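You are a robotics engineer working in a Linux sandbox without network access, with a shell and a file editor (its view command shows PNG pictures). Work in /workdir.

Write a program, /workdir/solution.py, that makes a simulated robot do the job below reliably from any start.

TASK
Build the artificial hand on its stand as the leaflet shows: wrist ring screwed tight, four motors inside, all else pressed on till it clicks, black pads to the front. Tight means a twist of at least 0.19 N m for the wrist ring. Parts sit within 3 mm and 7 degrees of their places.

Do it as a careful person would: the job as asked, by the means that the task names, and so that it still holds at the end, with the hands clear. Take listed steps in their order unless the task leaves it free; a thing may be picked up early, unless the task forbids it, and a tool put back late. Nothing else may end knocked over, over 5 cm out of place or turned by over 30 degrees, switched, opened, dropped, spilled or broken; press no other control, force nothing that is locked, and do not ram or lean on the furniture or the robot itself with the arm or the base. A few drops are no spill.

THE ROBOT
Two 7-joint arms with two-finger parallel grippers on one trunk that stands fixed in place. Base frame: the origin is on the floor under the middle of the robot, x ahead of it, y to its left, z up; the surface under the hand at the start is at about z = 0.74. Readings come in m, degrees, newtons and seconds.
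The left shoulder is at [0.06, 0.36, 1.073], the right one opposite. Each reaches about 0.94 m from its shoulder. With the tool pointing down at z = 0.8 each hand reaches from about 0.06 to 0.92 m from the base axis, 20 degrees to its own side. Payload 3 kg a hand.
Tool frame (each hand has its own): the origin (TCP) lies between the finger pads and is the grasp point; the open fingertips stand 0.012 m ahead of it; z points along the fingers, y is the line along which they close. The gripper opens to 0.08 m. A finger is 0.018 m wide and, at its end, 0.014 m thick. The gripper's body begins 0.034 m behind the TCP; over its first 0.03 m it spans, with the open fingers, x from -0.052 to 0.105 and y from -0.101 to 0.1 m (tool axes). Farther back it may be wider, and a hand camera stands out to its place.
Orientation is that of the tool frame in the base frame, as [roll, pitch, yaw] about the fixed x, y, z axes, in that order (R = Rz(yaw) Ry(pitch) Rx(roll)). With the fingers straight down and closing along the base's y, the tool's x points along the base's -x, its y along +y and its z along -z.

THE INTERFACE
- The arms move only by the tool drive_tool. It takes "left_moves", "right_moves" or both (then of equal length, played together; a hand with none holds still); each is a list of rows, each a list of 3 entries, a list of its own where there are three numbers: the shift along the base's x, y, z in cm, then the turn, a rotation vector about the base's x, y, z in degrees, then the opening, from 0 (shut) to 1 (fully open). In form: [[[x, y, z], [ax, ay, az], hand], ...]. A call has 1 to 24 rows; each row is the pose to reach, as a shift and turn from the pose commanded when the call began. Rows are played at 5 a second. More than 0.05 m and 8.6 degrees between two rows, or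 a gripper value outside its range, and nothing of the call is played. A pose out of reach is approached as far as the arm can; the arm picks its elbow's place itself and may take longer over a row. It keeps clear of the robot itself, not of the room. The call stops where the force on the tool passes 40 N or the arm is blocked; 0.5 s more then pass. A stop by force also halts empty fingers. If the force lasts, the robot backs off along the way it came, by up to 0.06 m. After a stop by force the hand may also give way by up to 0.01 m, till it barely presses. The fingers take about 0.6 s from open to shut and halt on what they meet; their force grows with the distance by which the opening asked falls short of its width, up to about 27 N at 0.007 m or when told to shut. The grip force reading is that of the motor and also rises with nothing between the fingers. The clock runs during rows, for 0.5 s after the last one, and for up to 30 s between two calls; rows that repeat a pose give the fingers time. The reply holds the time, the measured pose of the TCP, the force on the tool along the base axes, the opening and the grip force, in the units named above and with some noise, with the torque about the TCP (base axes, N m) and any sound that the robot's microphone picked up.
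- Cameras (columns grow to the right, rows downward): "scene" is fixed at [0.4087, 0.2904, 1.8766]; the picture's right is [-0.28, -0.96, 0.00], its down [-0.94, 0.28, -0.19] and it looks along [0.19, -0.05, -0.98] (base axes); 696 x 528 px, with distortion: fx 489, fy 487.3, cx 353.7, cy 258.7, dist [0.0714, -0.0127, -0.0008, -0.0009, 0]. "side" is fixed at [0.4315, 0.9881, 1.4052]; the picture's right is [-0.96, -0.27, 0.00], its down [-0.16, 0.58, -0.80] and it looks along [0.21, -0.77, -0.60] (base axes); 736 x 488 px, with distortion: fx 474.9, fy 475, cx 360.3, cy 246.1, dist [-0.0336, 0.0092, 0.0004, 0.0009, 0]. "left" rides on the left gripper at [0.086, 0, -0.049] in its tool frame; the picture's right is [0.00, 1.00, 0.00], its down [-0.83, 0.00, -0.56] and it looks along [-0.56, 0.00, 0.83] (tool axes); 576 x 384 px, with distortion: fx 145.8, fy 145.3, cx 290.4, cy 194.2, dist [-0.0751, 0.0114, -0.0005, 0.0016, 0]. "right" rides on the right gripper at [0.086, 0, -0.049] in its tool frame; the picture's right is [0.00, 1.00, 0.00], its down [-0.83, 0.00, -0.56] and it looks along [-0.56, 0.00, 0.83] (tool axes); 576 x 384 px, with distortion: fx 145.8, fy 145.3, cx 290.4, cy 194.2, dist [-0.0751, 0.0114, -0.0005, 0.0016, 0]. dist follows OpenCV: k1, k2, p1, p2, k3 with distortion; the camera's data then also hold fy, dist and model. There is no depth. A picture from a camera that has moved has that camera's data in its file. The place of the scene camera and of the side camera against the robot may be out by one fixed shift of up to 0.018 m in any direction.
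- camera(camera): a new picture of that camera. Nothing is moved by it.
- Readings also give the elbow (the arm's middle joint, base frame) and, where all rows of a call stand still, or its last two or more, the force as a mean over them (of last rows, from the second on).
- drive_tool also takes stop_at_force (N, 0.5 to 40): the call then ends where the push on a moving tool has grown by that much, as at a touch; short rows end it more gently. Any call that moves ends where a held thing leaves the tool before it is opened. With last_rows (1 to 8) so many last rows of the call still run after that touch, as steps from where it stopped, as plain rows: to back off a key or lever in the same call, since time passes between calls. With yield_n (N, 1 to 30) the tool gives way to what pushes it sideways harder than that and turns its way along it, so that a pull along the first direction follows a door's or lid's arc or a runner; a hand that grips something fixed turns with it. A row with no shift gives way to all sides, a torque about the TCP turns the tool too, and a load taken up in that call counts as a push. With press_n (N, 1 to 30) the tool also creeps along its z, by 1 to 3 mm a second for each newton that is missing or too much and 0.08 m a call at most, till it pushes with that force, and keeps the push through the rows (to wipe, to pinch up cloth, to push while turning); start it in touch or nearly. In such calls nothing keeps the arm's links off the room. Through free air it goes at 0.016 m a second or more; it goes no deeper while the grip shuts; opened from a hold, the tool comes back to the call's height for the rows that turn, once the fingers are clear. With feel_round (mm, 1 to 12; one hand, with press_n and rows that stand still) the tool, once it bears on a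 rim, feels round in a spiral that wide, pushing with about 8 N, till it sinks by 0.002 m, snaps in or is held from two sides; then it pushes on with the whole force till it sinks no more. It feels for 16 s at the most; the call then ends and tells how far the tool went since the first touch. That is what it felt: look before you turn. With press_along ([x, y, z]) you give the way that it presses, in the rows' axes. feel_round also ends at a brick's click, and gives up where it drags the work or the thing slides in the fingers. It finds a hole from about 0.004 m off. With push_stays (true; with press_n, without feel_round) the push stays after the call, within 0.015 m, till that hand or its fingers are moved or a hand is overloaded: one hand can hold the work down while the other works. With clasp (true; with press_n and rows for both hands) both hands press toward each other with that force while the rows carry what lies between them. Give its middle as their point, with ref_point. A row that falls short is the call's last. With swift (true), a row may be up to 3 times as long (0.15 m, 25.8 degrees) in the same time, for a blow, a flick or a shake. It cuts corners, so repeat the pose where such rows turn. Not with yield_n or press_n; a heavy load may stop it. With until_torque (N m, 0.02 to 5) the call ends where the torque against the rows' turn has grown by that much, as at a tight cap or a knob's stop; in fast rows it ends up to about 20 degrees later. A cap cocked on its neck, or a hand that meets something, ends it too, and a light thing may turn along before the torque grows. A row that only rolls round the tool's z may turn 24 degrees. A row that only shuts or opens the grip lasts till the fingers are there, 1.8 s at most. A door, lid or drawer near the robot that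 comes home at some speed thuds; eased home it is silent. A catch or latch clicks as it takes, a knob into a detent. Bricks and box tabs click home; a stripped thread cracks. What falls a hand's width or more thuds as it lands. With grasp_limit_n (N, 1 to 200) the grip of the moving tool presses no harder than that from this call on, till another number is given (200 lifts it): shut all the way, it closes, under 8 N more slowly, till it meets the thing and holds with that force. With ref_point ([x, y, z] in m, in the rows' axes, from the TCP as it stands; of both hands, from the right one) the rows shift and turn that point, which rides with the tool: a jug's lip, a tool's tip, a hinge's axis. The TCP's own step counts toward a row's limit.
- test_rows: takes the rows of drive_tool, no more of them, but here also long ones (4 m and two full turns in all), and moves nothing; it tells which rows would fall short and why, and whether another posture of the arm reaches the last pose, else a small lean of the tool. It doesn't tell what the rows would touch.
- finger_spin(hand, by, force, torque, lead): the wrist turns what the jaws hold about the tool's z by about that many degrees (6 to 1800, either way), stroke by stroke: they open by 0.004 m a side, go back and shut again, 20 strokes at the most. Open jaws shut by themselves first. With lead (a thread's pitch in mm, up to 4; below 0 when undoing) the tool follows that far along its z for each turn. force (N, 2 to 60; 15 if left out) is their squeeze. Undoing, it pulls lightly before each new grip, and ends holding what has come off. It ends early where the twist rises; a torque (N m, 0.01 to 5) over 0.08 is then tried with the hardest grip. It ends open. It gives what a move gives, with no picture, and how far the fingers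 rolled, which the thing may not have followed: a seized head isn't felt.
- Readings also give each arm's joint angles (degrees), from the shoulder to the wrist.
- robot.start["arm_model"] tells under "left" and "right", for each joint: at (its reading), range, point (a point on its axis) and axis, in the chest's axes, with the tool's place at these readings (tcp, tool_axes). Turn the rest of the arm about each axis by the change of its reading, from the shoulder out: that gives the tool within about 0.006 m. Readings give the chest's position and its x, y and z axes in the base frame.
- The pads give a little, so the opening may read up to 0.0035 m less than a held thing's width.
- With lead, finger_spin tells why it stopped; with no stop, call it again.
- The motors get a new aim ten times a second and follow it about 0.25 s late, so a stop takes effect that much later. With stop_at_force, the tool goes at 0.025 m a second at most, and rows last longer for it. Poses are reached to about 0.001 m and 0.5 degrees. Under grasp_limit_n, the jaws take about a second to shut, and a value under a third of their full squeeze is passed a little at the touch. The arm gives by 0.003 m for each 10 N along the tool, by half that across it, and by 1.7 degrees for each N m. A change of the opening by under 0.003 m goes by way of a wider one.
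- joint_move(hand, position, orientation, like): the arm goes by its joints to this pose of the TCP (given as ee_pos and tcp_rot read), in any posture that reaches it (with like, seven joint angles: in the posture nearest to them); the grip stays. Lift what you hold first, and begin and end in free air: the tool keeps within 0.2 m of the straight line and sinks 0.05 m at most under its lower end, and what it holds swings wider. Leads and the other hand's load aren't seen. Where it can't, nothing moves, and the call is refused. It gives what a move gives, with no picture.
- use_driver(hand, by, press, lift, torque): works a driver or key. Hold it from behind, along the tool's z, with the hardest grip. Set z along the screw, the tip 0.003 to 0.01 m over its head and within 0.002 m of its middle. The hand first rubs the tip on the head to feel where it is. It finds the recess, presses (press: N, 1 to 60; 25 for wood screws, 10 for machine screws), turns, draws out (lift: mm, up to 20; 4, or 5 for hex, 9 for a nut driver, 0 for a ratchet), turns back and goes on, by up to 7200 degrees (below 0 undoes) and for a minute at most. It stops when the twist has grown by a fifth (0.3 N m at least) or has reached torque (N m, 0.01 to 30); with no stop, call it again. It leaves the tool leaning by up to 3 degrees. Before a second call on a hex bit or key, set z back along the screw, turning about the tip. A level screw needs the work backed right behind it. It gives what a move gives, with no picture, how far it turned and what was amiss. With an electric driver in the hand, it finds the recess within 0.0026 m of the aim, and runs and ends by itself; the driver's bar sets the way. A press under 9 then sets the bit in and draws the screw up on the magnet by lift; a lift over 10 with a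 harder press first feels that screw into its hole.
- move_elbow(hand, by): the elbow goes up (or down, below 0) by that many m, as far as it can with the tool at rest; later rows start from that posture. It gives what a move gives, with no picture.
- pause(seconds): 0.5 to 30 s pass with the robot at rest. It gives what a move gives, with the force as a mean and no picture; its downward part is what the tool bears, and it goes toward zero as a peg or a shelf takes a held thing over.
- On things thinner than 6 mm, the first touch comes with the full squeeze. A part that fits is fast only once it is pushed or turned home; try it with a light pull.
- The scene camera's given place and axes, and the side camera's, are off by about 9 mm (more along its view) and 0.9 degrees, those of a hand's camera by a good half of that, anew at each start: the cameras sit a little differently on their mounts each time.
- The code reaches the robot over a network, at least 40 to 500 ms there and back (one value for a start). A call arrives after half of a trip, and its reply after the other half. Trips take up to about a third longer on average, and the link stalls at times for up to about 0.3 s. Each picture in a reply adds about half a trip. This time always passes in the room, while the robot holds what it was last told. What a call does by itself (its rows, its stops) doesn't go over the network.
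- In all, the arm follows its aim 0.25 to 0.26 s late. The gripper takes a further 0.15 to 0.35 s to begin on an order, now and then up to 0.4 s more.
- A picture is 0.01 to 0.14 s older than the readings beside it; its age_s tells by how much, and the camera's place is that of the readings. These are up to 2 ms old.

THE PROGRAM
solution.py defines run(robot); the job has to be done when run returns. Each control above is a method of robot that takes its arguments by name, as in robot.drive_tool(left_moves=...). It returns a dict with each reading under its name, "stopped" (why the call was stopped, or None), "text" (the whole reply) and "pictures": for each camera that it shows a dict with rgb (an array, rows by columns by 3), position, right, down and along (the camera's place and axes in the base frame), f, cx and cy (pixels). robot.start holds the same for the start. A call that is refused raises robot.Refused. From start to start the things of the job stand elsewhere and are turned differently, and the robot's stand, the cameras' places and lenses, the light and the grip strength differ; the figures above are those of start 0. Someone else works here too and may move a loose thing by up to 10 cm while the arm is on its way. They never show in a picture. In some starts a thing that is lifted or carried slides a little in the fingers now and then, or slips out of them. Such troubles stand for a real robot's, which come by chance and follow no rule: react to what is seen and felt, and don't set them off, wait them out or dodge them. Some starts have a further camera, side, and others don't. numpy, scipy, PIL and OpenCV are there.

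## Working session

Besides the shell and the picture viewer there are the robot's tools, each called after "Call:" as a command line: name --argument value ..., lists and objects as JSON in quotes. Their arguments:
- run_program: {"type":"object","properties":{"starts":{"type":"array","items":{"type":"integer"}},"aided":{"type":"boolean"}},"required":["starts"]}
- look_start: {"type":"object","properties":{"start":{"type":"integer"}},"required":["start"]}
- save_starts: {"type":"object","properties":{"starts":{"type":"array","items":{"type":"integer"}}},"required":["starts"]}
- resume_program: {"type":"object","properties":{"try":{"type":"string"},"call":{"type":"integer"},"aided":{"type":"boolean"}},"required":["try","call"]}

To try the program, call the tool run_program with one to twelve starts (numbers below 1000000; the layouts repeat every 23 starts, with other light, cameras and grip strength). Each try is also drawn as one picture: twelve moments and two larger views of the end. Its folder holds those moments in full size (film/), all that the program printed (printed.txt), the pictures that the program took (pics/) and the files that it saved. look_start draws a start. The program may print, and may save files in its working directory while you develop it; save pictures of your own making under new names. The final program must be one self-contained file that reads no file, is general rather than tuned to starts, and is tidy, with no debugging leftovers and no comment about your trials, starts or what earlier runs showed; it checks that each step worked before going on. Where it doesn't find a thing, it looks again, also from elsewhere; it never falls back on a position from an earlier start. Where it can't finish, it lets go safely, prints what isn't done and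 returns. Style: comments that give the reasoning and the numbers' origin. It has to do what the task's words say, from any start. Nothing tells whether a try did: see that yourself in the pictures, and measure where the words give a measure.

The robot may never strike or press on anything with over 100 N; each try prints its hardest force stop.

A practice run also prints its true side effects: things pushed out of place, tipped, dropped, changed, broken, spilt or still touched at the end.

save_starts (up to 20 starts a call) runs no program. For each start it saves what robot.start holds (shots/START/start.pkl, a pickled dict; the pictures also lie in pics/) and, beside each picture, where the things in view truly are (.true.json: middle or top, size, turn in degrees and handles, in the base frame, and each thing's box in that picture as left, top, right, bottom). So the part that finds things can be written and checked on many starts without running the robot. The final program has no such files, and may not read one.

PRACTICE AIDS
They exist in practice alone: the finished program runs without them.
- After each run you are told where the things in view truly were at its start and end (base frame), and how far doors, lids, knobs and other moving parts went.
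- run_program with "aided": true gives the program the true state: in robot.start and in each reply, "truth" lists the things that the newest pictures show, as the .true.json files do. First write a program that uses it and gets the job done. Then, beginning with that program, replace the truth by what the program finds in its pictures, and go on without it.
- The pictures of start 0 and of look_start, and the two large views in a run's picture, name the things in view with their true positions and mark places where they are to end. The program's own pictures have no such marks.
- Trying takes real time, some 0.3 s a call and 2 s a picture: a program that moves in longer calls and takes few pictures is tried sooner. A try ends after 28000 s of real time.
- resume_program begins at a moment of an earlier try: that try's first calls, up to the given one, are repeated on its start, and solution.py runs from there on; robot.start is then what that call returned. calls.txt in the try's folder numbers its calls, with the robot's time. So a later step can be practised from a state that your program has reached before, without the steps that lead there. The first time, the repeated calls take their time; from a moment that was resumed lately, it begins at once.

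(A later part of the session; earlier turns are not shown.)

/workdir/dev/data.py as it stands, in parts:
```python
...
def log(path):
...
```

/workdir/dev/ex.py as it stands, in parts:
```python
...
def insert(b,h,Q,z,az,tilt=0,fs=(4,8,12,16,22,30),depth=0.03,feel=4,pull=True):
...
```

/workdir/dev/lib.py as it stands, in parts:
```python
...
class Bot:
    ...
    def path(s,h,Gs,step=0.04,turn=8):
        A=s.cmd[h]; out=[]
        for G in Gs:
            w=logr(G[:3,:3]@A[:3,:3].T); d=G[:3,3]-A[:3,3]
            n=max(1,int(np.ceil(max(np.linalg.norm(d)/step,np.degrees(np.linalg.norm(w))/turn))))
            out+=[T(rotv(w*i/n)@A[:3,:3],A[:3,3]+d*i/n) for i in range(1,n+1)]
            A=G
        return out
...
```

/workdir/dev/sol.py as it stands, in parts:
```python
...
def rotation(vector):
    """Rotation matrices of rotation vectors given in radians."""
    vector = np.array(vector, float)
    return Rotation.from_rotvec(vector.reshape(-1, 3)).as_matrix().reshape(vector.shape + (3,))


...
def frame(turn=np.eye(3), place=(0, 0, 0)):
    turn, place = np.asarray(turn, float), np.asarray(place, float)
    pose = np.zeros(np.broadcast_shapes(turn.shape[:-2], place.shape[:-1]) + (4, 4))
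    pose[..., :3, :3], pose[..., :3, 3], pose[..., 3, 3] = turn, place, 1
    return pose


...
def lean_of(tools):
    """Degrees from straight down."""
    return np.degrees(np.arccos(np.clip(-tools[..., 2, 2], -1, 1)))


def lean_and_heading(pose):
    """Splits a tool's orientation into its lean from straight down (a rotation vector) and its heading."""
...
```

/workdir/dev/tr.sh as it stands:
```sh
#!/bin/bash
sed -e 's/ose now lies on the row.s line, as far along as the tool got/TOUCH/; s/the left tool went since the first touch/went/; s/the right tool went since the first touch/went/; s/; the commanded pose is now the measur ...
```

```bash
cd /workdir/dev; ./tr.sh 028_start26 | head -150
```

```text
 1 2.6 parked left [ 3. -22. 3. 143. 1. 58. 5.] [ -7. 12. -9. 104. -4. 82. -15.]
 21 35.4 parked right [ -0. 53. 31. 80. -44. 38. -143.] [-23. 13. 8. 104. -7. 83. -13.]
 49 74.9 search found [('stand', [0.761, 0.16, 0.777], ''), ('palm', [0.816, 0.222, 0.777], ''), ('knuckle bar', [0.644, 0.134, 0.758], ''), ('wrist ring', [0.706, 0.316, 0.75], '')] missing
 49 74.9 search found [('thumb tip', [0.865, -0.013, 0.758], '?')] missing
 57 122.5 search found missing
 63 140.4 parked left [ 20. 67. 6. 58. 1. 36. -20.] [ -5. 13. -12. 104. -3. 83. -16.]
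 65 145.5 search found [('thumb tip', [0.866, -0.013, 0.758], '?')] missing
 65 145.5 stock [760.2 159.8 740. -0. -0. -90. ] missing
 65 145.5 STAGE l palm [0.816 0.222 0.777] z0 pick -28/0 o12 put 45/0 o12 tcp[ 0. 9. 48.] w54 c2.3 -> [0.813 0.305 0.74 ]
 66 161.4 parked right [ 7. 72. 24. 51. -11. 45. -41.] [-24. 12. 10. 105. -7. 82. -12.]
 68 165.5 confirm moved [-0.3 -0.2 0. -0. -0. 0.2] E [ 0.2 -1. 0.4] yaw 0.0 tilt 0.0/0
 70 169.3 {'sf': 4} pos [827.5 215.7 789.2] F [1.2, -0.3, 0.8] w 65.7 
 73 172.3 held moved [-0.5 0.3 0.9 0.2 0. -0. ] E [ 0.2 -0.8 0. ] yaw -0.1 tilt 0.2/0 | plan E [-0.1 -0.4 -0.9] yaw -0.1 tilt 0.0/0
 73 172.3 picked w 54.0
 75 175.9 held moved [-0. -0. -0.1 -0. 0. 0. ] E [ 0.4 0.6 -0.1] yaw -0.2 tilt 0.2/0 | plan E [ 0.3 0.6 -0. ] yaw -0.2 tilt 0.2/0
 77 179.2 {'sf': 2} pos [818.6 298.7 788.2] F [-0.3, 0.9, -1.1] w 54.0 TOUCH 
 80 182.8 let go E [ 1. -0. 0.4] yaw 0.0 tilt 0.0/0
 80 182.8 STAGE l battery [0.816 0.047 0.763] z0 pick -143/20 o12 put -150/20 o12 tcp[ 2. 0. 38.] w13 c3.2 -> [0.73 0.03 0.74]
 83 194.2 confirm moved [ 0.7 0.4 0. -0. -0. -1.8] 
 85 197.4 {'sf': 4} pos [814.4 44.8 776.7] F [0.5, -1.1, -0.4] w 25.1 
 88 199.9 held moved [-0.2 0.1 0.4 -0.1 0.1 0. ] | plan 
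 88 199.9 picked w 12.7
 89 202.2 {} pos [728.5 29.8 801.7] F [-0.9, 0.1, 0.0] [-0.96, -0.12, -0.57] w 0.0 ng left the tool 
 89 202.2 !! travel the battery slipped out
 89 202.2 !! set_down the battery slipped out
 97 213.7 search found [('battery', [0.8, 0.045, 0.763], '')] missing
 97 213.7 STAGE l thumb tip [ 0.866 -0.013 0.758] z0 pick -23/40 o12 put -105/40 o12 tcp[ 0. 9. 30.] w20 c7.2 -> [ 0.731 -0.048 0.74 ]
 99 224.4 confirm moved [-0. -0.3 -0. 0. 0. 2.4] 
 101 227.5 {'sf': 4} pos [856.5 -12.3 770.7] F [-0.3, 0.0, -0.9] w 32.5 
 104 229.9 held moved [-0.2 0.1 0.2 0.1 -0. 0. ] | plan 
 104 229.9 picked w 20.0
 106 234.6 DROP thumb tip at [ 0.777 -0.031 0.795]
 106 234.6 !! travel the thumb tip slipped out
 106 234.6 !! set_down the thumb tip slipped out
 109 242.6 parked left [ 4. 62. 28. 62. -15. 45. -36.] [-28. 13. 14. 104. -8. 83. -12.]
 115 251.6 search found [('thumb tip', [0.804, -0.029, 0.75], '')] missing
 115 251.6 MOVE l wrist ring [0.706 0.316 0.75 ] z0 pick -45/0 o12 put -60/0 o12 tcp[-0. -0. 16.] w44 c1.2 -> [0.76 0.16 0.776]
 116 260.0 parked right [ 20. 67. 7. 48. -10. 46. 8.] [-15. 13. -0. 104. -5. 82. -14.]
 118 263.9 confirm moved [ 0.5 -0.4 0. 0. 0. 0.6] E [-0.1 -0.1 0. ] yaw 66.8 tilt 0.0/0
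 120 266.9 {'sf': 4} pos [705.5 316.6 755.3] F [-0.2, -0.1, -0.2] w 55.9 
 123 269.8 held moved [-0.1 0.2 0.4 -0.1 -0. 0. ] E [-0. -0.1 -0.3] yaw 126.7 tilt 0.3/0 | plan E [-0.2 0.1 -0.7] yaw 126.7 tilt 0.3/0
 123 269.8 picked w 44.9
 125 273.0 held moved [-0. 0. -0. -0. -0. 0.] E [-0.1 0.5 0.1] yaw 127.0 tilt 0.2/1 | plan E [-0.2 0.5 0.1] yaw 127.0 tilt 0.2/1
 127 276.7 {'sf': 3} pos [759.6 159.6 804. ] F [1.3, 0.4, -0.5] w 44.9 TOUCH 
 127 276.7 touch - home [-0.3 -0.4 13.1] home [759.9 160. 790.9]
 128 278.1 {'press_n': 4} pos [759.5 159.6 799.2] F [0.1, 0.6, -1.4] [0.43, 0.56, 0.14] w 44.9 
 129 347.3 . finge {'hand': 'left', 'by': 1500, 'lead': 2, 'torque': 0.3, 'force': 15} pos [760.1 160.1 793.1] F [0.5, 0.1, 0.1] [-0.06, -0.13, -0.2] w 68.2 [('fingers rolled', 1070.0)]
 130 375.3 . finge {'hand': 'left', 'by': 1500, 'lead': 2, 'torque': 0.3, 'force': 15} pos [760.4 159.9 792. ] F [-0.4, 0.4, 0.4] [-0.01, -0.04, 0.01] w 67.5 the twist at the wrist rose to the torque 
 131 375.3 ring gap 0.1
 133 378.5 let go E [ 0.2 -0.2 0. ] yaw -67.0 tilt 0.0/0
 133 378.5 MOVE l palm [0.81 0.29 0.777] z0 pick -135/0 o12 put -90/0 o12 tcp[ 0. 9. 45.] w54 c0.8 -> [0.76 0.16 0.796]
 135 381.3 confirm moved [ 1.3 0.7 0. 0. 0. -0.1] E [ 0.6 -1.4 0.4] yaw -0.1 tilt 0.0/0
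 137 386.1 {'sf': 4} pos [819.4 297.5 784.2] F [-1.7, -0.6, 0.5] w 65.3 
 140 389.9 held moved [ 0.7 0.5 0.5 0. -0.2 0.1] E [-0.2 -0.6 0.7] yaw -0.3 tilt 0.2/0 | plan E [-0.2 0.1 0.1] yaw -0.4 tilt 0.0/0
 140 389.9 picked w 53.7
 142 393.4 DROP palm at [0.813 0.279 0.809] [([0.81, 0.283, 0.777], -128.0, 0)]
 142 393.4 !! travel the palm slipped out
 142 393.4 !! lower_onto the palm slipped out
 142 393.4 !! press_on the palm slipped out
 150 409.0 search found [('palm', [0.81, 0.282, 0.777], '')] missing
 150 409.0 MOVE l palm [0.81 0.282 0.777] z0 pick -128/0 o12 put -90/0 o12 tcp[ 0. 9. 45.] w54 c0.8 -> [0.76 0.16 0.796]
 153 418.5 confirm moved [ 0.3 0. 0. -0. -0. -0. ] E [-0.3 -1.3 0.4] yaw 0.2 tilt 0.0/0
 155 422.5 {'sf': 4} pos [818.4 293.1 784. ] F [0.1, 0.1, 0.2] w 66.1 
 158 425.5 held moved [ 0.4 0.5 0.1 0.1 -0.3 0.2] E [-0. -0.8 0.4] yaw 0.1 tilt 0.4/0 | plan E [-0.3 -0.3 0.2] yaw -0.1 tilt 0.3/0
 158 425.5 picked w 54.2
 160 428.6 held moved [-0. -0. -0.1 0. 0. -0. ] E [ 0.3 -0.8 0.6] yaw 0.2 tilt 0.2/1 | plan E [ 0.3 -0.7 0.7] yaw 0.3 tilt 0.2/1
 162 431.9 {'sf': 3} pos [768.3 161. 840.5] F [-0.5, 0.5, -3.1] w 54.2 TOUCH snap
 162 431.9 touch - home [-0. -0.6 0.6] home [768.3 161.6 839.9]
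 164 434.4 let go E [ 0.7 -1. -0.6] yaw -0.0 tilt 0.0/0
 164 434.4 MOVE l motor [0.714 0.386 0.757] z0 pick -43/0 o12 put -60/0 o12 tcp[-0. -0. 36.] w12 c2.6 -> [0.76 0.128 0.849]
 165 437.2 {} pos [756.9 210.3 883.6] F [-0.6, 1.4, 3.1] w 23.8 after the stop) 
 165 437.2 !! travel stopped in row 7 (left hand): the force on the tool passed its limit at 40 N (the readings are from after the stop)
 165 437.2 !! pick stopped in row 7 (left hand): the force on the tool passed its limit at 40 N (the readings are from after the stop)
 165 437.2 MOVE l motor [0.765 0.482 0.76 ] z0 pick -36/0 o12 put -60/0 o12 tcp[-0. -0. 36.] w12 c2.6 -> [0.76 0.128 0.849]
 167 442.0 confirm moved [-0.1 -0. 0. -0. 0. -0.6] E [-0.1 -0.1 0.9] yaw -21.4 tilt 0.0/0
 169 444.8 {'sf': 4} pos [764.6 481.2 777.5] F [-0.1, -0.4, -0.4] w 23.8 
 172 447.3 held moved [-0.1 -0. -0.3 -0. 0. 0. ] E [-0.3 0.5 0.6] yaw -36.6 tilt 0.3/1 | plan E [-0.4 0.4 0.9] yaw -36.6 tilt 0.3/1
 172 447.3 picked w 11.2
 174 451.7 held moved [ 0. 0. 0.1 -0. -0. -0. ] E [ 0.4 -0.1 0.3] yaw -35.9 tilt 0.4/1 | plan E [ 0.4 -0.1 0.2] yaw -35.9 tilt 0.4/1
 176 454.7 {'sf': 3} pos [760.7 127.5 893.8] F [-0.9, -0.6, -0.1] w 11.2 TOUCH 
 176 454.7 touch - home [ 0.5 -0.5 10. ] home [760.2 128. 883.8]
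 177 460.4 {'press_n': 5, 'feel_round': 4} pos [759.3 128.6 884.7] F [1.9, -0.5, 0.6] [-2.47, 0.19, 3.46] w 11.2 d from two sides [('went', [-0.0015, 0.0009, -0.0002])]
 178 461.9 {'press_n': 4} pos [759.4 128.6 884.6] F [-0.4, 0.2, 3.0] [-0.29, -0.01, 2.96] w 11.2 
 180 464.3 let go E [ 0.2 -0.7 0. ] yaw -36.0 tilt 0.0/0
 180 464.3 MOVE l motor [0.714 0.386 0.757] z0 pick -43/0 o12 put -75/0 o12 tcp[-0. -0. 36.] w12 c2.6 -> [0.76 0.149 0.849]
 182 468.5 confirm moved [ 0.9 0.2 0. -0. 0. 1.3] E [ 1. -0.1 0. ] yaw -152.8 tilt 0.0/0
 184 471.2 {'sf': 4} pos [713.1 384.9 777.5] F [-0.6, 0.8, 0.1] w 24.0 
 187 473.7 held moved [-0.2 -0. -0.1 -0. 0. 0. ] E [ 0.2 -0.7 -0.6] yaw 101.4 tilt 0.4/1 | plan E [ 0.1 -0.8 -0.5] yaw 101.4 tilt 0.4/1
 187 473.7 picked w 11.0
 188 476.1 {} pos [745.2 218.3 926.8] F [0.3, -0.6, -1.1] w 0.3 ng left the tool 
 188 476.1 !! travel the motor slipped out
 188 476.1 !! lower_onto the motor slipped out
 188 476.1 !! press_on the motor slipped out
 197 493.5 search found [('motor', [0.715, 0.304, 0.746], '')] missing
 197 493.5 MOVE l motor [0.766 0.573 0.758] z0 pick -34/0 o12 put -75/0 o12 tcp[-0. -0. 36.] w12 c2.6 -> [0.76 0.149 0.849]
 199 499.9 confirm moved [ 0. 1.1 -0. 0. -0. 1.3] E [ 0.9 -0.8 -0.5] yaw -2.4 tilt 0.0/0
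 201 502.8 {'sf': 4} pos [767.1 571.8 777.1] F [-0.5, 0.1, 0.0] w 24.1 
 204 505.2 held moved [ 0. 0. -0.1 -0. 0. 0. ] E [ 0.9 -0.9 -0.4] yaw -32.5 tilt 0.1/0 | plan E [ 0.9 -0.9 -0.3] yaw -32.5 tilt 0.1/0
 204 505.2 picked w 10.9
 206 510.0 held moved [-0. 0. 0. -0. -0. -0.] E [ 0.2 -1. -0.4] yaw -31.9 tilt 0.2/0 | plan E [ 0.1 -1. -0.4] yaw -31.9 tilt 0.2/0
 208 512.4 {'sf': 3} pos [761.2 147.9 905.7] F [0.2, 0.3, 1.1] w 10.9 TOUCH 
 208 512.4 touch - home [ 0.8 -0.5 21. ] home [760.4 148.4 884.7]
 209 516.7 {'press_n': 5, 'feel_round': 4} pos [760.2 147.9 884.4] F [0.2, -0.5, 1.1] [-0.48, -0.28, 1.7] w 10.9 d from two sides [('went', [-0.001, 0.0, -0.021])]
 210 518.1 {'press_n': 4} pos [760.3 147.9 884.3] F [-0.2, 0.7, 3.3] [-0.64, 0.45, 3.48] w 10.9 
 212 520.9 let go E [ 0.2 -0.7 0. ] yaw -32.0 tilt 0.0/0
 212 520.9 MOVE l motor [0.765 0.528 0.76 ] z0 pick -38/0 o12 put -75/0 o12 tcp[-0. -0. 36.] w12 c2.6 -> [0.76 0.17 0.849]
 214 525.3 confirm moved [ 0.3 0.2 0. 0. -0. -0.3] E [ 0.4 -0.5 0.8] yaw 6.9 tilt 0.0/0
 216 528.0 {'sf': 4} pos [764.8 528.4 779.5] F [-0.2, -0.6, 1.2] w 24.0 
 219 530.5 held moved [ 0. -0.1 -0.9 0. 0. 0. ] E [ 0. -0.5 1.1] yaw -36.1 tilt 0.2/0 | plan E [ 0.1 -0.6 2. ] yaw -36.1 tilt 0.2/0
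 219 530.5 picked w 11.0
 220 535.5 {} pos [760.7 170.8 920. ] F [-0.2, -0.7, 0.5] w 0.1 thud
 221 536.3 DROP motor at [0.761 0.236 0.923] [([0.715, 0.304, 0.746], 101.0, 90)]
 221 536.3 !! travel the motor slipped out
 221 536.3 !! lower_onto the motor slipped out
 221 536.3 !! press_on the motor slipped out
 229 552.7 search found [('motor', [0.873, 0.24, 0.746], '')] missing
 229 552.7 STAGE l motor [0.715 0.304 0.746] z90 pick 11/20 o12 put 90/58 o12 tcp[ 0. 11. 34.] w12 c12.1 -> [0.73 0.31 0.741]
 231 558.9 confirm moved [ 0. -0. 1. 0. -0.6 0. ] E [-0.6 -0.5 0.1] yaw 179.6 tilt 90.0/90
 233 561.8 {'sf': 4} pos [696.1 300.1 757.3] F [0.4, 0.8, -0.5] w 24.2 
 236 564.5 held moved [ 0.1 0.1 0. -0. 0. 0. ] E [-1.1 -0.1 0.4] yaw 179.7 tilt 89.9/90 | plan E [-1.1 0. 0.3] yaw 179.7 tilt 89.9/90
 236 564.5 picked w 10.5
 238 568.8 held moved [ 0. 0.1 0. -0. 0. 0. ] E [ 0.3 -0. 0.4] yaw -168.3 tilt 12.2/12 | plan E [ 0.3 -0.1 0.3] yaw -168.3 tilt 12.2/12
 240 571.9 {'sf': 2} pos [730.3 311.7 778.6] F [0.3, -0.2, 0.5] w 10.5 TOUCH 
 243 575.1 let go E [ 0. -1.5 0.9] yaw -170.0 tilt 12.0/0
 253 597.6 search found [('motor', [0.73, 0.308, 0.757], '')] missing
 253 597.6 MOVE l motor [0.73 0.308 0.757] z0 pick -53/0 o12 put -75/0 o12 tcp[-0. -0. 36.] w12 c2.6 -> [0.76 0.17 0.849]
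 255 604.4 confirm moved [ 0.1 0.9 0. -0. 0. -0.9] E [ 0.5 -0.6 0. ] yaw 91.0 tilt 0.0/0
 257 607.1 {'sf': 4} pos [730.7 307.6 776.7] F [1.1, -0.2, 1.1] w 24.4 
 260 609.6 held moved [ 0.1 -0. -0.4 -0. 0. 0. ] E [ 0.3 -0.9 -0.2] yaw 45.8 tilt 0.3/1 | plan E [ 0.4 -0.8 0.2] yaw 45.8 tilt 0.3/1
 260 609.6 picked w 11.1
 262 613.0 held moved [-0.1 -0. 0.1 -0. 0. 0. ] E [ 1. -0.9 0.1] yaw 46.2 tilt 0.3/1 | plan E [ 0.9 -0.9 0. ] yaw 46.2 tilt 0.3/1
 264 616.5 {'sf': 3} pos [759.9 170.1 885.9] F [0.6, 0.4, 0.0] w 11.1 TOUCH 
 264 616.5 touch - home [-0.2 -0.2 -0.1] home [760.1 170.3 886. ]
 265 617.9 {'press_n': 4} pos [760. 170. 885.8] F [-0.2, -0.4, 3.9] [-1.06, 0.13, 3.48] w 11.1 
 267 620.4 let go E [ 0.2 -0.7 0. ] yaw 46.0 tilt 0.0/0
 267 620.4 STAGE l finger link [0.927 0.317 0.765] z0 pick -14/30 o12 put -15/30 o12 tcp[-0. -6. 37.] w18 c5.7 -> [0.731 0.35 0.74 ]
 269 626.1 confirm moved [ 0. -0.7 0. -0. 0. -1.1] E [-0.2 -0.7 0. ] yaw -0.5 tilt 0.0/0
 271 629.3 {'sf': 4} pos [922. 321.8 775.5] F [0.0, 0.5, 1.1] w 29.9 
 274 631.5 held moved [-0. -0. 0.8 -0. -0.1 -0.1] E [-2. 0.4 -0.4] yaw 1.3 tilt 0.2/0 | plan E [-2. 0.4 -1.1] yaw 1.3 tilt 0.2/0
 274 631.5 picked w 17.8
 276 635.5 DROP finger link at [0.822 0.337 0.8 ] [([0.859, 0.331, 0.765], -107.0, 0)]
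 276 635.5 !! travel the finger link slipped out
 276 635.5 !! set_down the finger link slipped out
 285 652.0 search found [('finger link', [0.86, 0.331, 0.765], '')] missing
 285 652.0 STAGE l motor [0.873 0.24 0.746] z90 pick -64/20 o8 put 135/58 o12 tcp[ 0. 11. 34.] w12 c14.3 -> [0.79 0.33 0.741]
 288 662.0 confirm moved [-1.1 0. 1.2 -0. 2.3 -0. ] E [0.6 0.8 0.1] yaw -178.5 tilt 90.0/90
 290 665.2 {'sf': 4} pos [864.5 256.7 758.6] F [-1.2, 0.0, 0.9] w 20.8 
 293 667.4 held moved [-0. 0. -0. -0. -0. -0.] E [0.4 0.9 0.5] yaw -176.7 tilt 89.7/90 | plan E [0.4 0.9 0.5] yaw -176.7 tilt 89.7/90
 293 667.4 picked w 10.5
 296 675.8 held moved [ 0. 0. 0. -0. 0. -0.] E [-1.2 -0.8 1. ] yaw -170.7 tilt 12.0/13 | plan E [-1.2 -0.8 1. ] yaw -170.7 tilt 12.0/13
```

```bash
cd /workdir/dev; python calls.py 028_start26 158 168 palm | cut -c1-330; ./tr.sh 028_start26 | sed -n '150,215p'; cat ../runs/028_start26/printed.txt | head -40
```

```text
158 425.5 camer l 0  [817.6 294.  809.8] -128/0 w 54.2 g 26 F [0.3, 0.9, -1.5]    ([0.809, 0.283, 0.803], -128.0, 0, array([-14. ,   0.1,   6.8]))
159 428.6 drive l 10  [769.8 159.8 868.2] -90/0 w 54.2 g 27 F [1.0, -0.7, -1.0]    ([0.77, 0.146, 0.861], -90.0, 1, array([-13.9,   0.2,   7.1]))
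160 428.6 camer l 0  [769.8 159.8 868.2] -90/0 w 54.2 g 27 F [1.0, -0.7, -1.0]    ([0.77, 0.146, 0.861], -90.0, 1, array([-13.9,   0.2,   7.1]))
161 429.8 drive l 1  [767.  162.3 862. ] -90/0 w 54.2 g 27 F [0.4, -0.2, -1.0]    ([0.767, 0.149, 0.855], -90.0, 1, array([-13.3,   0.1,   6.9]))
162 431.9 drive l 6 {'stop_at_force': 3} [768.3 161.  840.5] -90/0 w 54.2 g 27 F [-0.5, 0.5, -3.1] snap stopped in row 6 (left hand): the force on the tool changed by as much  ([0.768, 0.148, 0.834], -90.0, 0, array([-13. ,  -0.3,   6.5]))
163 433.2 drive l 1  [768.4 160.8 841.3] -90/0 w 65.9 g 0 F [0.6, -0.1, -0.2]    ([0.768, 0.148, 0.834], -90.0, 0, array([-12.8,  -0.4,   7.3]))
164 434.4 drive l 3  [767.  162.1 870.3] -90/0 w 65.9 g 0 F [0.4, 0.5, -0.2]    ([0.768, 0.148, 0.834], -90.0, 0, array([-14.2,   1.2,  36.3]))
165 437.2 drive l 15  [756.9 210.3 883.6] -78/1 w 23.8 g 0 F [-0.6, 1.4, 3.1]  stopped in row 7 (left hand): the force on the tool passed its limit a  ([0.768, 0.148, 0.834], -90.0, 0, array([-62.5,  -3. ,  50.5]))
166 442.0 drive l 16  [764.7 480.4 805.1] -36/0 w 23.8 g 0 F [0.0, 0.4, 0.8]    ([0.768, 0.148, 0.834], -90.0, 0, array([-198.5, -266.6,  -29.7]))
167 442.0 camer l 0  [764.7 480.4 805.1] -36/0 w 23.8 g 0 F [0.0, 0.4, 0.8]    ([0.768, 0.148, 0.834], -90.0, 0, array([-198.5, -266.6,  -29.7]))
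168 443.4 drive l 1  [765.7 482.5 796.1] -36/0 w 23.8 g 0 F [0.5, 0.2, 0.7]    ([0.768, 0.148, 0.834], -90.0, 0, array([-198.9, -268.8,  -38.8]))
 296 675.8 held moved [ 0. 0. 0. -0. 0. -0.] E [-1.2 -0.8 1. ] yaw -170.7 tilt 12.0/13 | plan E [-1.2 -0.8 1. ] yaw -170.7 tilt 12.0/13
 298 679.0 {'sf': 2} pos [786.3 333.7 778.1] F [0.4, 0.2, 0.8] w 10.5 TOUCH 
 301 682.3 let go E [ 1.5 -4.5 0.9] yaw -175.0 tilt 12.0/0
 311 704.8 search found [('motor', [0.791, 0.331, 0.757], '')] missing
 311 704.8 MOVE l motor [0.791 0.331 0.757] z0 pick -51/0 o12 put -75/0 o12 tcp[-0. -0. 36.] w12 c2.6 -> [0.76 0.191 0.849]
 313 711.2 confirm moved [-0.3 0.2 0. 0. -0. -0.7] E [ 0.1 -1. 0. ] yaw -31.2 tilt 0.0/0
 315 714.1 {'sf': 4} pos [792. 330.6 774.9] F [-0.3, -0.1, 1.4] w 24.6 
 318 716.5 held moved [-0. -0. -0.3 -0. 0. 0. ] E [ 0.4 -0.2 0.3] yaw -1.3 tilt 0.4/0 | plan E [ 0.4 -0.2 0.6] yaw -1.3 tilt 0.4/0
 318 716.5 picked w 10.7
 320 720.0 held moved [-0.1 0. 0.1 -0. 0. 0. ] E [ 0.4 -0.8 0.4] yaw -0.9 tilt 0.1/0 | plan E [ 0.3 -0.8 0.4] yaw -0.9 tilt 0.1/0
 322 722.5 {'sf': 3} pos [761.2 190. 906.1] F [0.6, -0.1, 0.0] w 10.7 TOUCH 
 322 722.5 touch - home [ 0.9 -0.4 21.9] home [760.3 190.4 884.2]
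 323 727.3 {'press_n': 5, 'feel_round': 4} pos [760.7 190.6 884.7] F [0.6, 0.4, -0.9] [-1.23, 0.13, 2.08] w 10.7 d from two sides [('went', [-0.0005, 0.0007, -0.0214])]
 324 728.7 {'press_n': 4} pos [760.8 190.5 884.6] F [-0.8, 0.9, 3.8] [-1.16, 0.38, 3.66] w 10.7 
 326 731.6 let go E [ 0.2 -0.7 0. ] yaw -1.0 tilt 0.0/0
 326 731.6 MOVE l knuckle bar [0.643 0.134 0.758] z0 pick 51/5 o12 put -90/5 o12 tcp[-1. -1. 15.] w32 c1.1 -> [0.76 0.16 0.871]
 328 736.8 confirm moved [-0.2 -0. 0. -0. 0. -0.3] E [ 0.3 -0.4 0.4] yaw -0.4 tilt 0.0/0
 330 740.5 {'sf': 4} pos [645. 131.6 755.6] F [0.4, -0.4, 1.2] w 45.1 
 333 743.4 held moved [0.1 0.2 0.5 0. 0.1 0. ] E [-0.5 0.1 0.7] yaw -0.7 tilt 0.0/0 | plan E [-0.5 -0.1 0.2] yaw -0.7 tilt 0.1/0
 333 743.4 picked w 32.5
 336 749.8 held moved [-0.1 0. 0. 0. 0. 0. ] E [ 0.9 -0.1 0.4] yaw -0.1 tilt 0.2/0 | plan E [ 0.9 -0.2 0.4] yaw -0.1 tilt 0.2/0
 338 752.9 {'sf': 3} pos [758. 160.5 887.9] F [1.7, 0.3, 1.4] w 32.5 TOUCH 
 338 752.9 touch - home [-0.7 0.2 1.8] home [758.7 160.3 886.1]
 339 754.3 {'press_n': 10} pos [758.7 160.9 886.8] F [1.5, 3.3, 9.1] [1.46, 2.42, 7.06] w 32.5 snap
 341 757.2 let go E [ 0.8 -0.2 -0.6] yaw -0.0 tilt 0.0/0
 341 757.2 STAGE l battery [0.8 0.045 0.763] z0 pick -150/60 o12 put 135/60 o12 tcp[-10. -0. 38.] w13 c9.2 -> [0.77 0.29 0.74]
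 343 764.6 confirm moved [ 1. 0.6 -0. 0. 0. 0.7] 
 345 767.9 {'sf': 4} pos [789.9 39. 778.1] F [0.4, -0.2, 0.5] w 24.6 
 348 770.3 held moved [ 0.4 0.1 5.5 -0. 0. 0. ] | plan 
 348 770.3 picked w 12.3
 351 777.7 held moved [ 0.4 -0.2 -2.8 0. 0. 0. ] | plan 
 352 780.2 {} pos [765. 299.4 807.8] F [0.0, -0.1, -0.9] w 12.3 mething outside) 
 353 783.0 {'sf': 2} pos [767.6 300.9 810.3] F [-0.7, 0.2, -0.9] w 12.3 mething outside) 
 356 786.6 let go 
 356 786.6 MOVE l battery [0.77 0.29 0.762] z0 pick -135/5 o12 put -0/5 o12 tcp[-0. -4. 47.] w32 c1.6 -> [0.786 0.16 0.834]
 357 790.6 {} pos [548.8 384.4 921.3] F [0.2, -0.1, 0.1] w 43.6 [('left hand out of reach, approached as far as the arm can', 'row 15 (row 15: joint 5, 6 at its end (1 is at the shoulder); short by 0.
 357 790.6 !! park drive_tool was refused: row 1 steps farther than a row can; nothing moved
 357 790.6 !! travel drive_tool was refused: row 1 steps farther than a row can; nothing moved
 357 790.6 !! pick drive_tool was refused: row 1 steps farther than a row can; nothing moved
 357 790.6 MOVE l battery [0.77 0.29 0.762] z0 pick 45/5 o12 put -0/5 o12 tcp[-0. -4. 47.] w32 c1.6 -> [0.786 0.16 0.834]
 358 792.1 {} pos [547.9 385. 924.8] F [-0.9, -0.2, 0.9] w 43.6 [('left hand out of reach, approached as far as the arm can', 'row 3 (row 3: joint 5, 6 at its end (1 is at the shoulder); short by 0.01
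 358 792.1 !! park the left arm fell short
 358 792.1 !! travel the left arm fell short
 358 792.1 !! pick the left arm fell short
 358 792.1 MOVE l battery [0.77 0.29 0.762] z0 pick -135/5 o12 put -0/5 o12 tcp[-0. -4. 47.] w32 c5.6 -> [0.786 0.16 0.834]
 359 793.5 {} pos [548.1 384.9 929.4] F [-1.1, 0.4, -0.3] w 43.6 [('left hand out of reach, approached as far as the arm can', 'row 3 (row 3: joint 5, 6 at its end (1 is at the shoulder); short by 0.0
 359 793.5 !! park the left arm fell short
 359 793.5 !! travel the left arm fell short
 359 793.5 !! pick the left arm fell short
 359 793.5 MOVE l battery [0.77 0.29 0.762] z0 pick 45/5 o12 put -0/5 o12 tcp[-0. -4. 47.] w32 c5.6 -> [0.786 0.16 0.834]
 360 794.9 {} pos [546.7 385. 932.6] F [-1.0, 0.1, 0.1] w 43.6 [('left hand out of reach, approached as far as the arm can', 'row 3 (row 3: joint 5, 6 at its end (1 is at the shoulder); short by 0.009
 360 794.9 !! park the left arm fell short
 360 794.9 !! travel the left arm fell short
 360 794.9 !! pick the left arm fell short
 360 794.9 MOVE l battery [0.77 0.29 0.762] z0 pick -135/5 o12 put -0/5 o12 tcp[-0. -4. 47.] w32 c9.6 -> [0.786 0.16 0.834]
 361 796.2 {} pos [545.7 385.8 935.3] F [0.0, 0.7, -0.3] w 43.6 [('left hand out of reach, approached as far as the arm can', 'row 3 (row 3: joint 5, 6 at its end (1 is at the shoulder); short by 0.00
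 361 796.2 !! park the left arm fell short
 361 796.2 !! travel the left arm fell short
 361 796.2 !! pick the left arm fell short
 361 796.2 MOVE l battery [0.77 0.29 0.762] z0 pick 45/5 o12 put -0/5 o12 tcp[-0. -4. 47.] w32 c9.6 -> [0.786 0.16 0.834]
 362 797.6 {} pos [546.2 384.1 939.4] F [-0.6, 0.0, -0.4] w 43.6 [('left hand out of reach, approached as far as the arm can', 'row 3 (row 3: joint 5, 6 at its end (1 is at the shoulder); short by 0.0
 362 797.6 !! park the left arm fell short
 362 797.6 !! travel the left arm fell short
 362 797.6 !! pick the left arm fell short
 362 797.6 MOVE l battery [0.77 0.29 0.762] z0 pick -135/5 o12 put -0/5 o12 tcp[-0. -4. 47.] w32 c13.6 -> [0.786 0.16 0.834]
 363 798.6 {} pos [545.5 385. 940.8] F [-0.2, -0.4, 0.8] w 43.6 [('left hand out of reach, approached as far as the arm can', 'row 1 (row 1: joint 5, 6 at its end (1 is at the shoulder); short by 0.01
wrist ring: the battery slipped out
wrist ring: the thumb tip slipped out
palm: the palm slipped out
motor: stopped in row 7 (left hand): the force on the tool passed its limit at 40 N (the readings are from after the stop); the commanded pose is now the measured one
motor: the motor slipped out
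motor: the motor slipped out
motor: the finger link slipped out
battery: drive_tool was refused: row 1 steps farther than a row can; nothing moved
battery: the left arm fell short
battery: the left arm fell short
battery: the left arm fell short
battery: the left arm fell short
battery: the left arm fell short
battery: the left arm fell short
battery: the left arm fell short
battery: the left arm fell short
battery: the left arm fell short
battery: the left arm fell short
battery: the left arm fell short
Giving up: Trouble('the battery could not be fitted')
The hands could not be taken away: the left arm fell short
Not done: battery, thumb link, thumb tip, finger link, finger link, finger link, finger link, fingertip, fingertip, fingertip, fingertip
real s 677 cpu 115 robot s 804.9 calls 369 MB 683
```

```bash
cd /workdir/dev; cat > t.py <<'E'
from run import *
import sys
np.set_printoptions(suppress=True,linewidth=220,precision=1)
L=log(glob.glob('/workdir/runs/'+sys.argv[1]+'*')[0])
for i in map(int,sys.argv[2:]):
    n,k,r=L[i]
    rd=[x[2] for x in L[:i] if 'left_ee_pos' in x[2]][-1]
    h=k.get('hand') or ('left' if 'left_moves' in k else 'right')
    T=frame(Rotation.from_euler('xyz', rd[h+'_tcp_rot'], degrees=True).as_matrix(), rd[h+'_ee_pos'])
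    print(i,n,h,'from',T[:3,3]*1e3,'%.0f/%.0f'%(lean_and_heading(T)[1],lean_of(T)),rd[h+'_joint angles'],rd[h+'_elbow'])
    for row in k.get(h+'_moves',[]):
        P=frame(rotation(np.radians(row[1]))@T[:3,:3],T[:3,3]+np.array(row[0])/100)
        print('   ',P[:3,3]*1e3,'%.0f/%.0f'%(lean_and_heading(P)[1],lean_of(P)),'%.0f'%(row[2]*80))
    print(r['text'][:900])
E
cp t.py rows.py; OMP_NUM_THREADS=1 python rows.py 028_start26 165; python - <<'E'
import sys; sys.path.insert(0,'/workdir/dev')
from data import *
L=log('/workdir/runs/028_start26')
print(L[0][2]['arm_model']['left']['range'])
for i in range(326,362):
    n,k,r=L[i]
    if 'left_joint angles' in r:
        T=frame(Rotation.from_euler('xyz', r['left_tcp_rot'], degrees=True).as_matrix(), r['left_ee_pos'])
        print(i,n,r['left_joint angles'],r['left_ee_pos'],'%.0f/%.0f'%(lean_and_heading(T)[1],lean_of(T)),r['left_elbow'],r['stopped'])
E
```

```text
165 drive_tool left from [767.  162.1 870.3] -90/0 [4.8, 47.4, 14.6, 78.6, -12.9, 55.9, -67.9] [0.3423, 0.3146, 1.2272]
    [767.  162.1 883.3] -90/0 24
    [767.  162.1 896.2] -90/0 24
    [767.  162.1 896.2] -90/0 24
    [759.4 194.1 888.2] -83/0 24
    [751.9 226.1 863.2] -77/0 24
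    [744.3 258.1 851.8] -70/0 24
    [736.8 290.1 840.9] -63/0 24
    [729.2 322.1 835. ] -57/0 24
    [721.6 354.2 835. ] -50/0 24
    [714.1 386.2 835. ] -43/0 24
    [714.1 386.2 835. ] -43/0 24
    [714.1 386.2 818. ] -43/0 24
    [714.1 386.2 801. ] -43/0 24
    [714.1 386.2 801. ] -43/0 24
    [714.1 386.2 801. ] -43/0 24
time: 437.2
left_ee_pos: [0.7569, 0.2103, 0.8836]
left_tcp_rot: [179.1, 0.9, 102.1]
left_ft_force: [-0.6, 1.4, 3.1]
left_torque: [-0.04, 0.06, 0.02]
left_width: 0.0238
left_gripper_force: 0.1
left_joint angles: [1.7, 41.1, 12.8, 87.6, -10.2, 51.2, -60.2]
left_elbow: [0.3281, 0.3339, 1.2583]
right_ee_pos: [0.5811, -0.5193, 1.0385]
right_tcp_rot: [179.9, -19.9, -179.8]
right_ft_force: [-0.6, -0.1, 0.1]
right_torque: [0.0, 0.0, -0.03]
right_width: 0.0796
right_gripper_force: 0.1
right_joint angles: [-15.0, 12.7, -0.2, 104.3, -5.1, 82.3, -13.8]
right_elbow: [0.2058, -0.3982, 1.3629]
left joints allow a turn about the tool's z of: [170.0, -200.0]
chest position: [-0.0001, 0.0, 1.0731]
chest axes: [[1.0, 0.0003, 0.0001], [-0.0003, 1.0, 0.0001], [-0.0001, -0.0001, 1.0]]
stops so far: 1, the hardest at 40 N
stopped in row 7 (left hand): the force on the tool passed its limit at 40 N (the reading
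[[-164.0, 164.0], [-99.0, 99.0], [-164.0, 164.0], [6.0, 174.0], [-164.0, 164.0], [-33.0, 179.0], [-209.0, 119.0]]
326 drive_tool [-18.8, 50.2, 45.0, 81.3, -37.2, 64.0, -43.1] [0.7605, 0.1903, 0.9134] -75/0 [0.3457, 0.3936, 1.2291] None
327 drive_tool [2.5, 37.9, 19.4, 110.1, -29.6, 35.2, 93.2] [0.6412, 0.1366, 0.7996] 51/5 [0.3146, 0.3254, 1.2788] None
329 drive_tool [2.8, 39.4, 19.3, 108.6, -29.3, 35.4, 93.0] [0.6447, 0.1328, 0.7933] 51/5 [0.3201, 0.3208, 1.2661] None
330 drive_tool [5.0, 43.9, 16.7, 106.9, -31.4, 32.3, 94.4] [0.645, 0.1316, 0.7556] 50/5 [0.3306, 0.3137, 1.2455] None
331 drive_tool [5.0, 43.9, 16.7, 106.9, -31.4, 32.3, 94.4] [0.6449, 0.1315, 0.7553] 50/5 [0.3306, 0.3137, 1.2455] None
332 drive_tool [4.4, 40.7, 17.9, 108.1, -29.9, 34.3, 93.4] [0.6442, 0.1295, 0.7814] 50/5 [0.3214, 0.3141, 1.2587] None
334 drive_tool [-17.5, 42.0, 42.8, 93.6, -31.9, 55.6, -2.2] [0.7153, 0.1502, 0.9157] -38/2 [0.3194, 0.3862, 1.2658] None
335 drive_tool [-20.8, 54.0, 50.4, 81.0, -38.5, 62.1, -56.1] [0.7597, 0.1594, 0.9091] -90/5 [0.3515, 0.4029, 1.2166] None
337 drive_tool [-20.7, 54.5, 49.9, 81.2, -38.8, 61.4, -56.1] [0.76, 0.1611, 0.9017] -90/5 [0.3506, 0.4035, 1.2143] None
338 drive_tool [-20.2, 55.3, 49.0, 81.4, -39.2, 60.6, -55.8] [0.758, 0.1605, 0.8879] -90/5 [0.3562, 0.4016, 1.2074] stopped in row 5 (left hand): the force on the tool changed by as much as was asked; the commanded pose now lies on the row's line, as far along as the tool got
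339 drive_tool [-20.1, 55.3, 48.9, 81.4, -39.3, 60.4, -55.8] [0.7587, 0.1609, 0.8868] -90/5 [0.3542, 0.4014, 1.2071] None
340 drive_tool [-20.1, 55.3, 48.8, 81.4, -39.2, 60.3, -55.8] [0.7586, 0.1609, 0.8868] -90/5 [0.3542, 0.4014, 1.2071] None
341 drive_tool [-20.6, 53.2, 49.8, 81.6, -37.9, 62.1, -56.2] [0.7573, 0.1605, 0.9103] -90/5 [0.3491, 0.3996, 1.2202] None
342 drive_tool [16.6, 62.8, 22.4, 72.9, -100.4, 61.0, -57.8] [0.7908, 0.0407, 0.811] -150/60 [0.351, 0.2406, 1.1513] None
344 drive_tool [17.2, 64.3, 22.0, 71.6, -100.6, 61.2, -56.7] [0.7899, 0.0385, 0.8003] -149/60 [0.3529, 0.2351, 1.1403] None
345 drive_tool [16.9, 67.5, 22.9, 69.5, -102.6, 61.5, -56.0] [0.7899, 0.039, 0.7781] -149/60 [0.3583, 0.2367, 1.1244] None
346 drive_tool [16.9, 67.5, 22.9, 69.5, -102.6, 61.5, -56.0] [0.7899, 0.039, 0.778] -149/60 [0.3583, 0.2367, 1.1244] None
347 drive_tool [16.3, 63.9, 23.2, 72.3, -101.3, 61.7, -56.9] [0.79, 0.0397, 0.8045] -149/60 [0.3547, 0.2379, 1.1412] None
349 drive_tool [-10.0, 27.2, 27.3, 130.1, -150.7, 26.0, -31.7] [0.5808, 0.1743, 0.8204] 171/47 [0.2714, 0.3605, 1.3213] None
350 drive_tool [-40.5, 79.8, 45.5, 72.3, -142.3, -23.7, -114.6] [0.7612, 0.2945, 0.7998] 135/60 [0.3461, 0.5247, 1.0715] None
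352 drive_tool [-40.3, 79.1, 45.2, 71.7, -141.7, -24.5, -114.6] [0.765, 0.2994, 0.8078] 135/60 [0.3436, 0.5214, 1.0773] stopped in row 1 (left hand): the arm was blocked (forearm on something outside); the commanded pose is now the measured one
353 drive_tool [-40.4, 79.2, 45.4, 71.5, -141.2, -24.2, -115.6] [0.7676, 0.3009, 0.8103] 135/61 [0.3439, 0.5244, 1.0743] stopped in row 8 (left hand): the arm was blocked (forearm on something outside); the commanded pose is now the measured one
354 drive_tool [-40.4, 79.2, 45.4, 71.5, -141.2, -24.3, -115.6] [0.7677, 0.3009, 0.8102] 135/61 [0.3439, 0.5244, 1.0743] None
355 drive_tool [-40.4, 79.2, 45.4, 71.5, -141.2, -24.3, -115.6] [0.7676, 0.3009, 0.8102] 135/61 [0.3439, 0.5244, 1.0743] None
356 drive_tool [-41.0, 74.8, 45.3, 74.5, -140.3, -24.2, -113.7] [0.7674, 0.3007, 0.8394] 135/61 [0.3391, 0.5275, 1.0985] None
357 drive_tool [-56.9, 31.2, 44.7, 114.3, -163.3, -32.5, 11.0] [0.5488, 0.3844, 0.9213] -137/32 [0.2255, 0.509, 1.3126] None
358 drive_tool [-57.2, 30.5, 44.9, 114.7, -162.8, -32.5, 10.9] [0.5479, 0.385, 0.9248] -137/32 [0.2258, 0.5025, 1.3168] None
359 drive_tool [-57.4, 29.6, 45.0, 114.9, -162.3, -32.7, 11.2] [0.5481, 0.3849, 0.9294] -136/32 [0.2192, 0.5005, 1.3166] None
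360 drive_tool [-57.7, 28.9, 45.0, 115.3, -161.5, -32.9, 11.7] [0.5467, 0.385, 0.9326] -135/32 [0.2196, 0.5029, 1.3196] None
361 drive_tool [-58.4, 28.5, 46.2, 115.4, -163.1, -32.7, 14.4] [0.5457, 0.3858, 0.9353] -134/32 [0.2157, 0.5004, 1.3242] None
```

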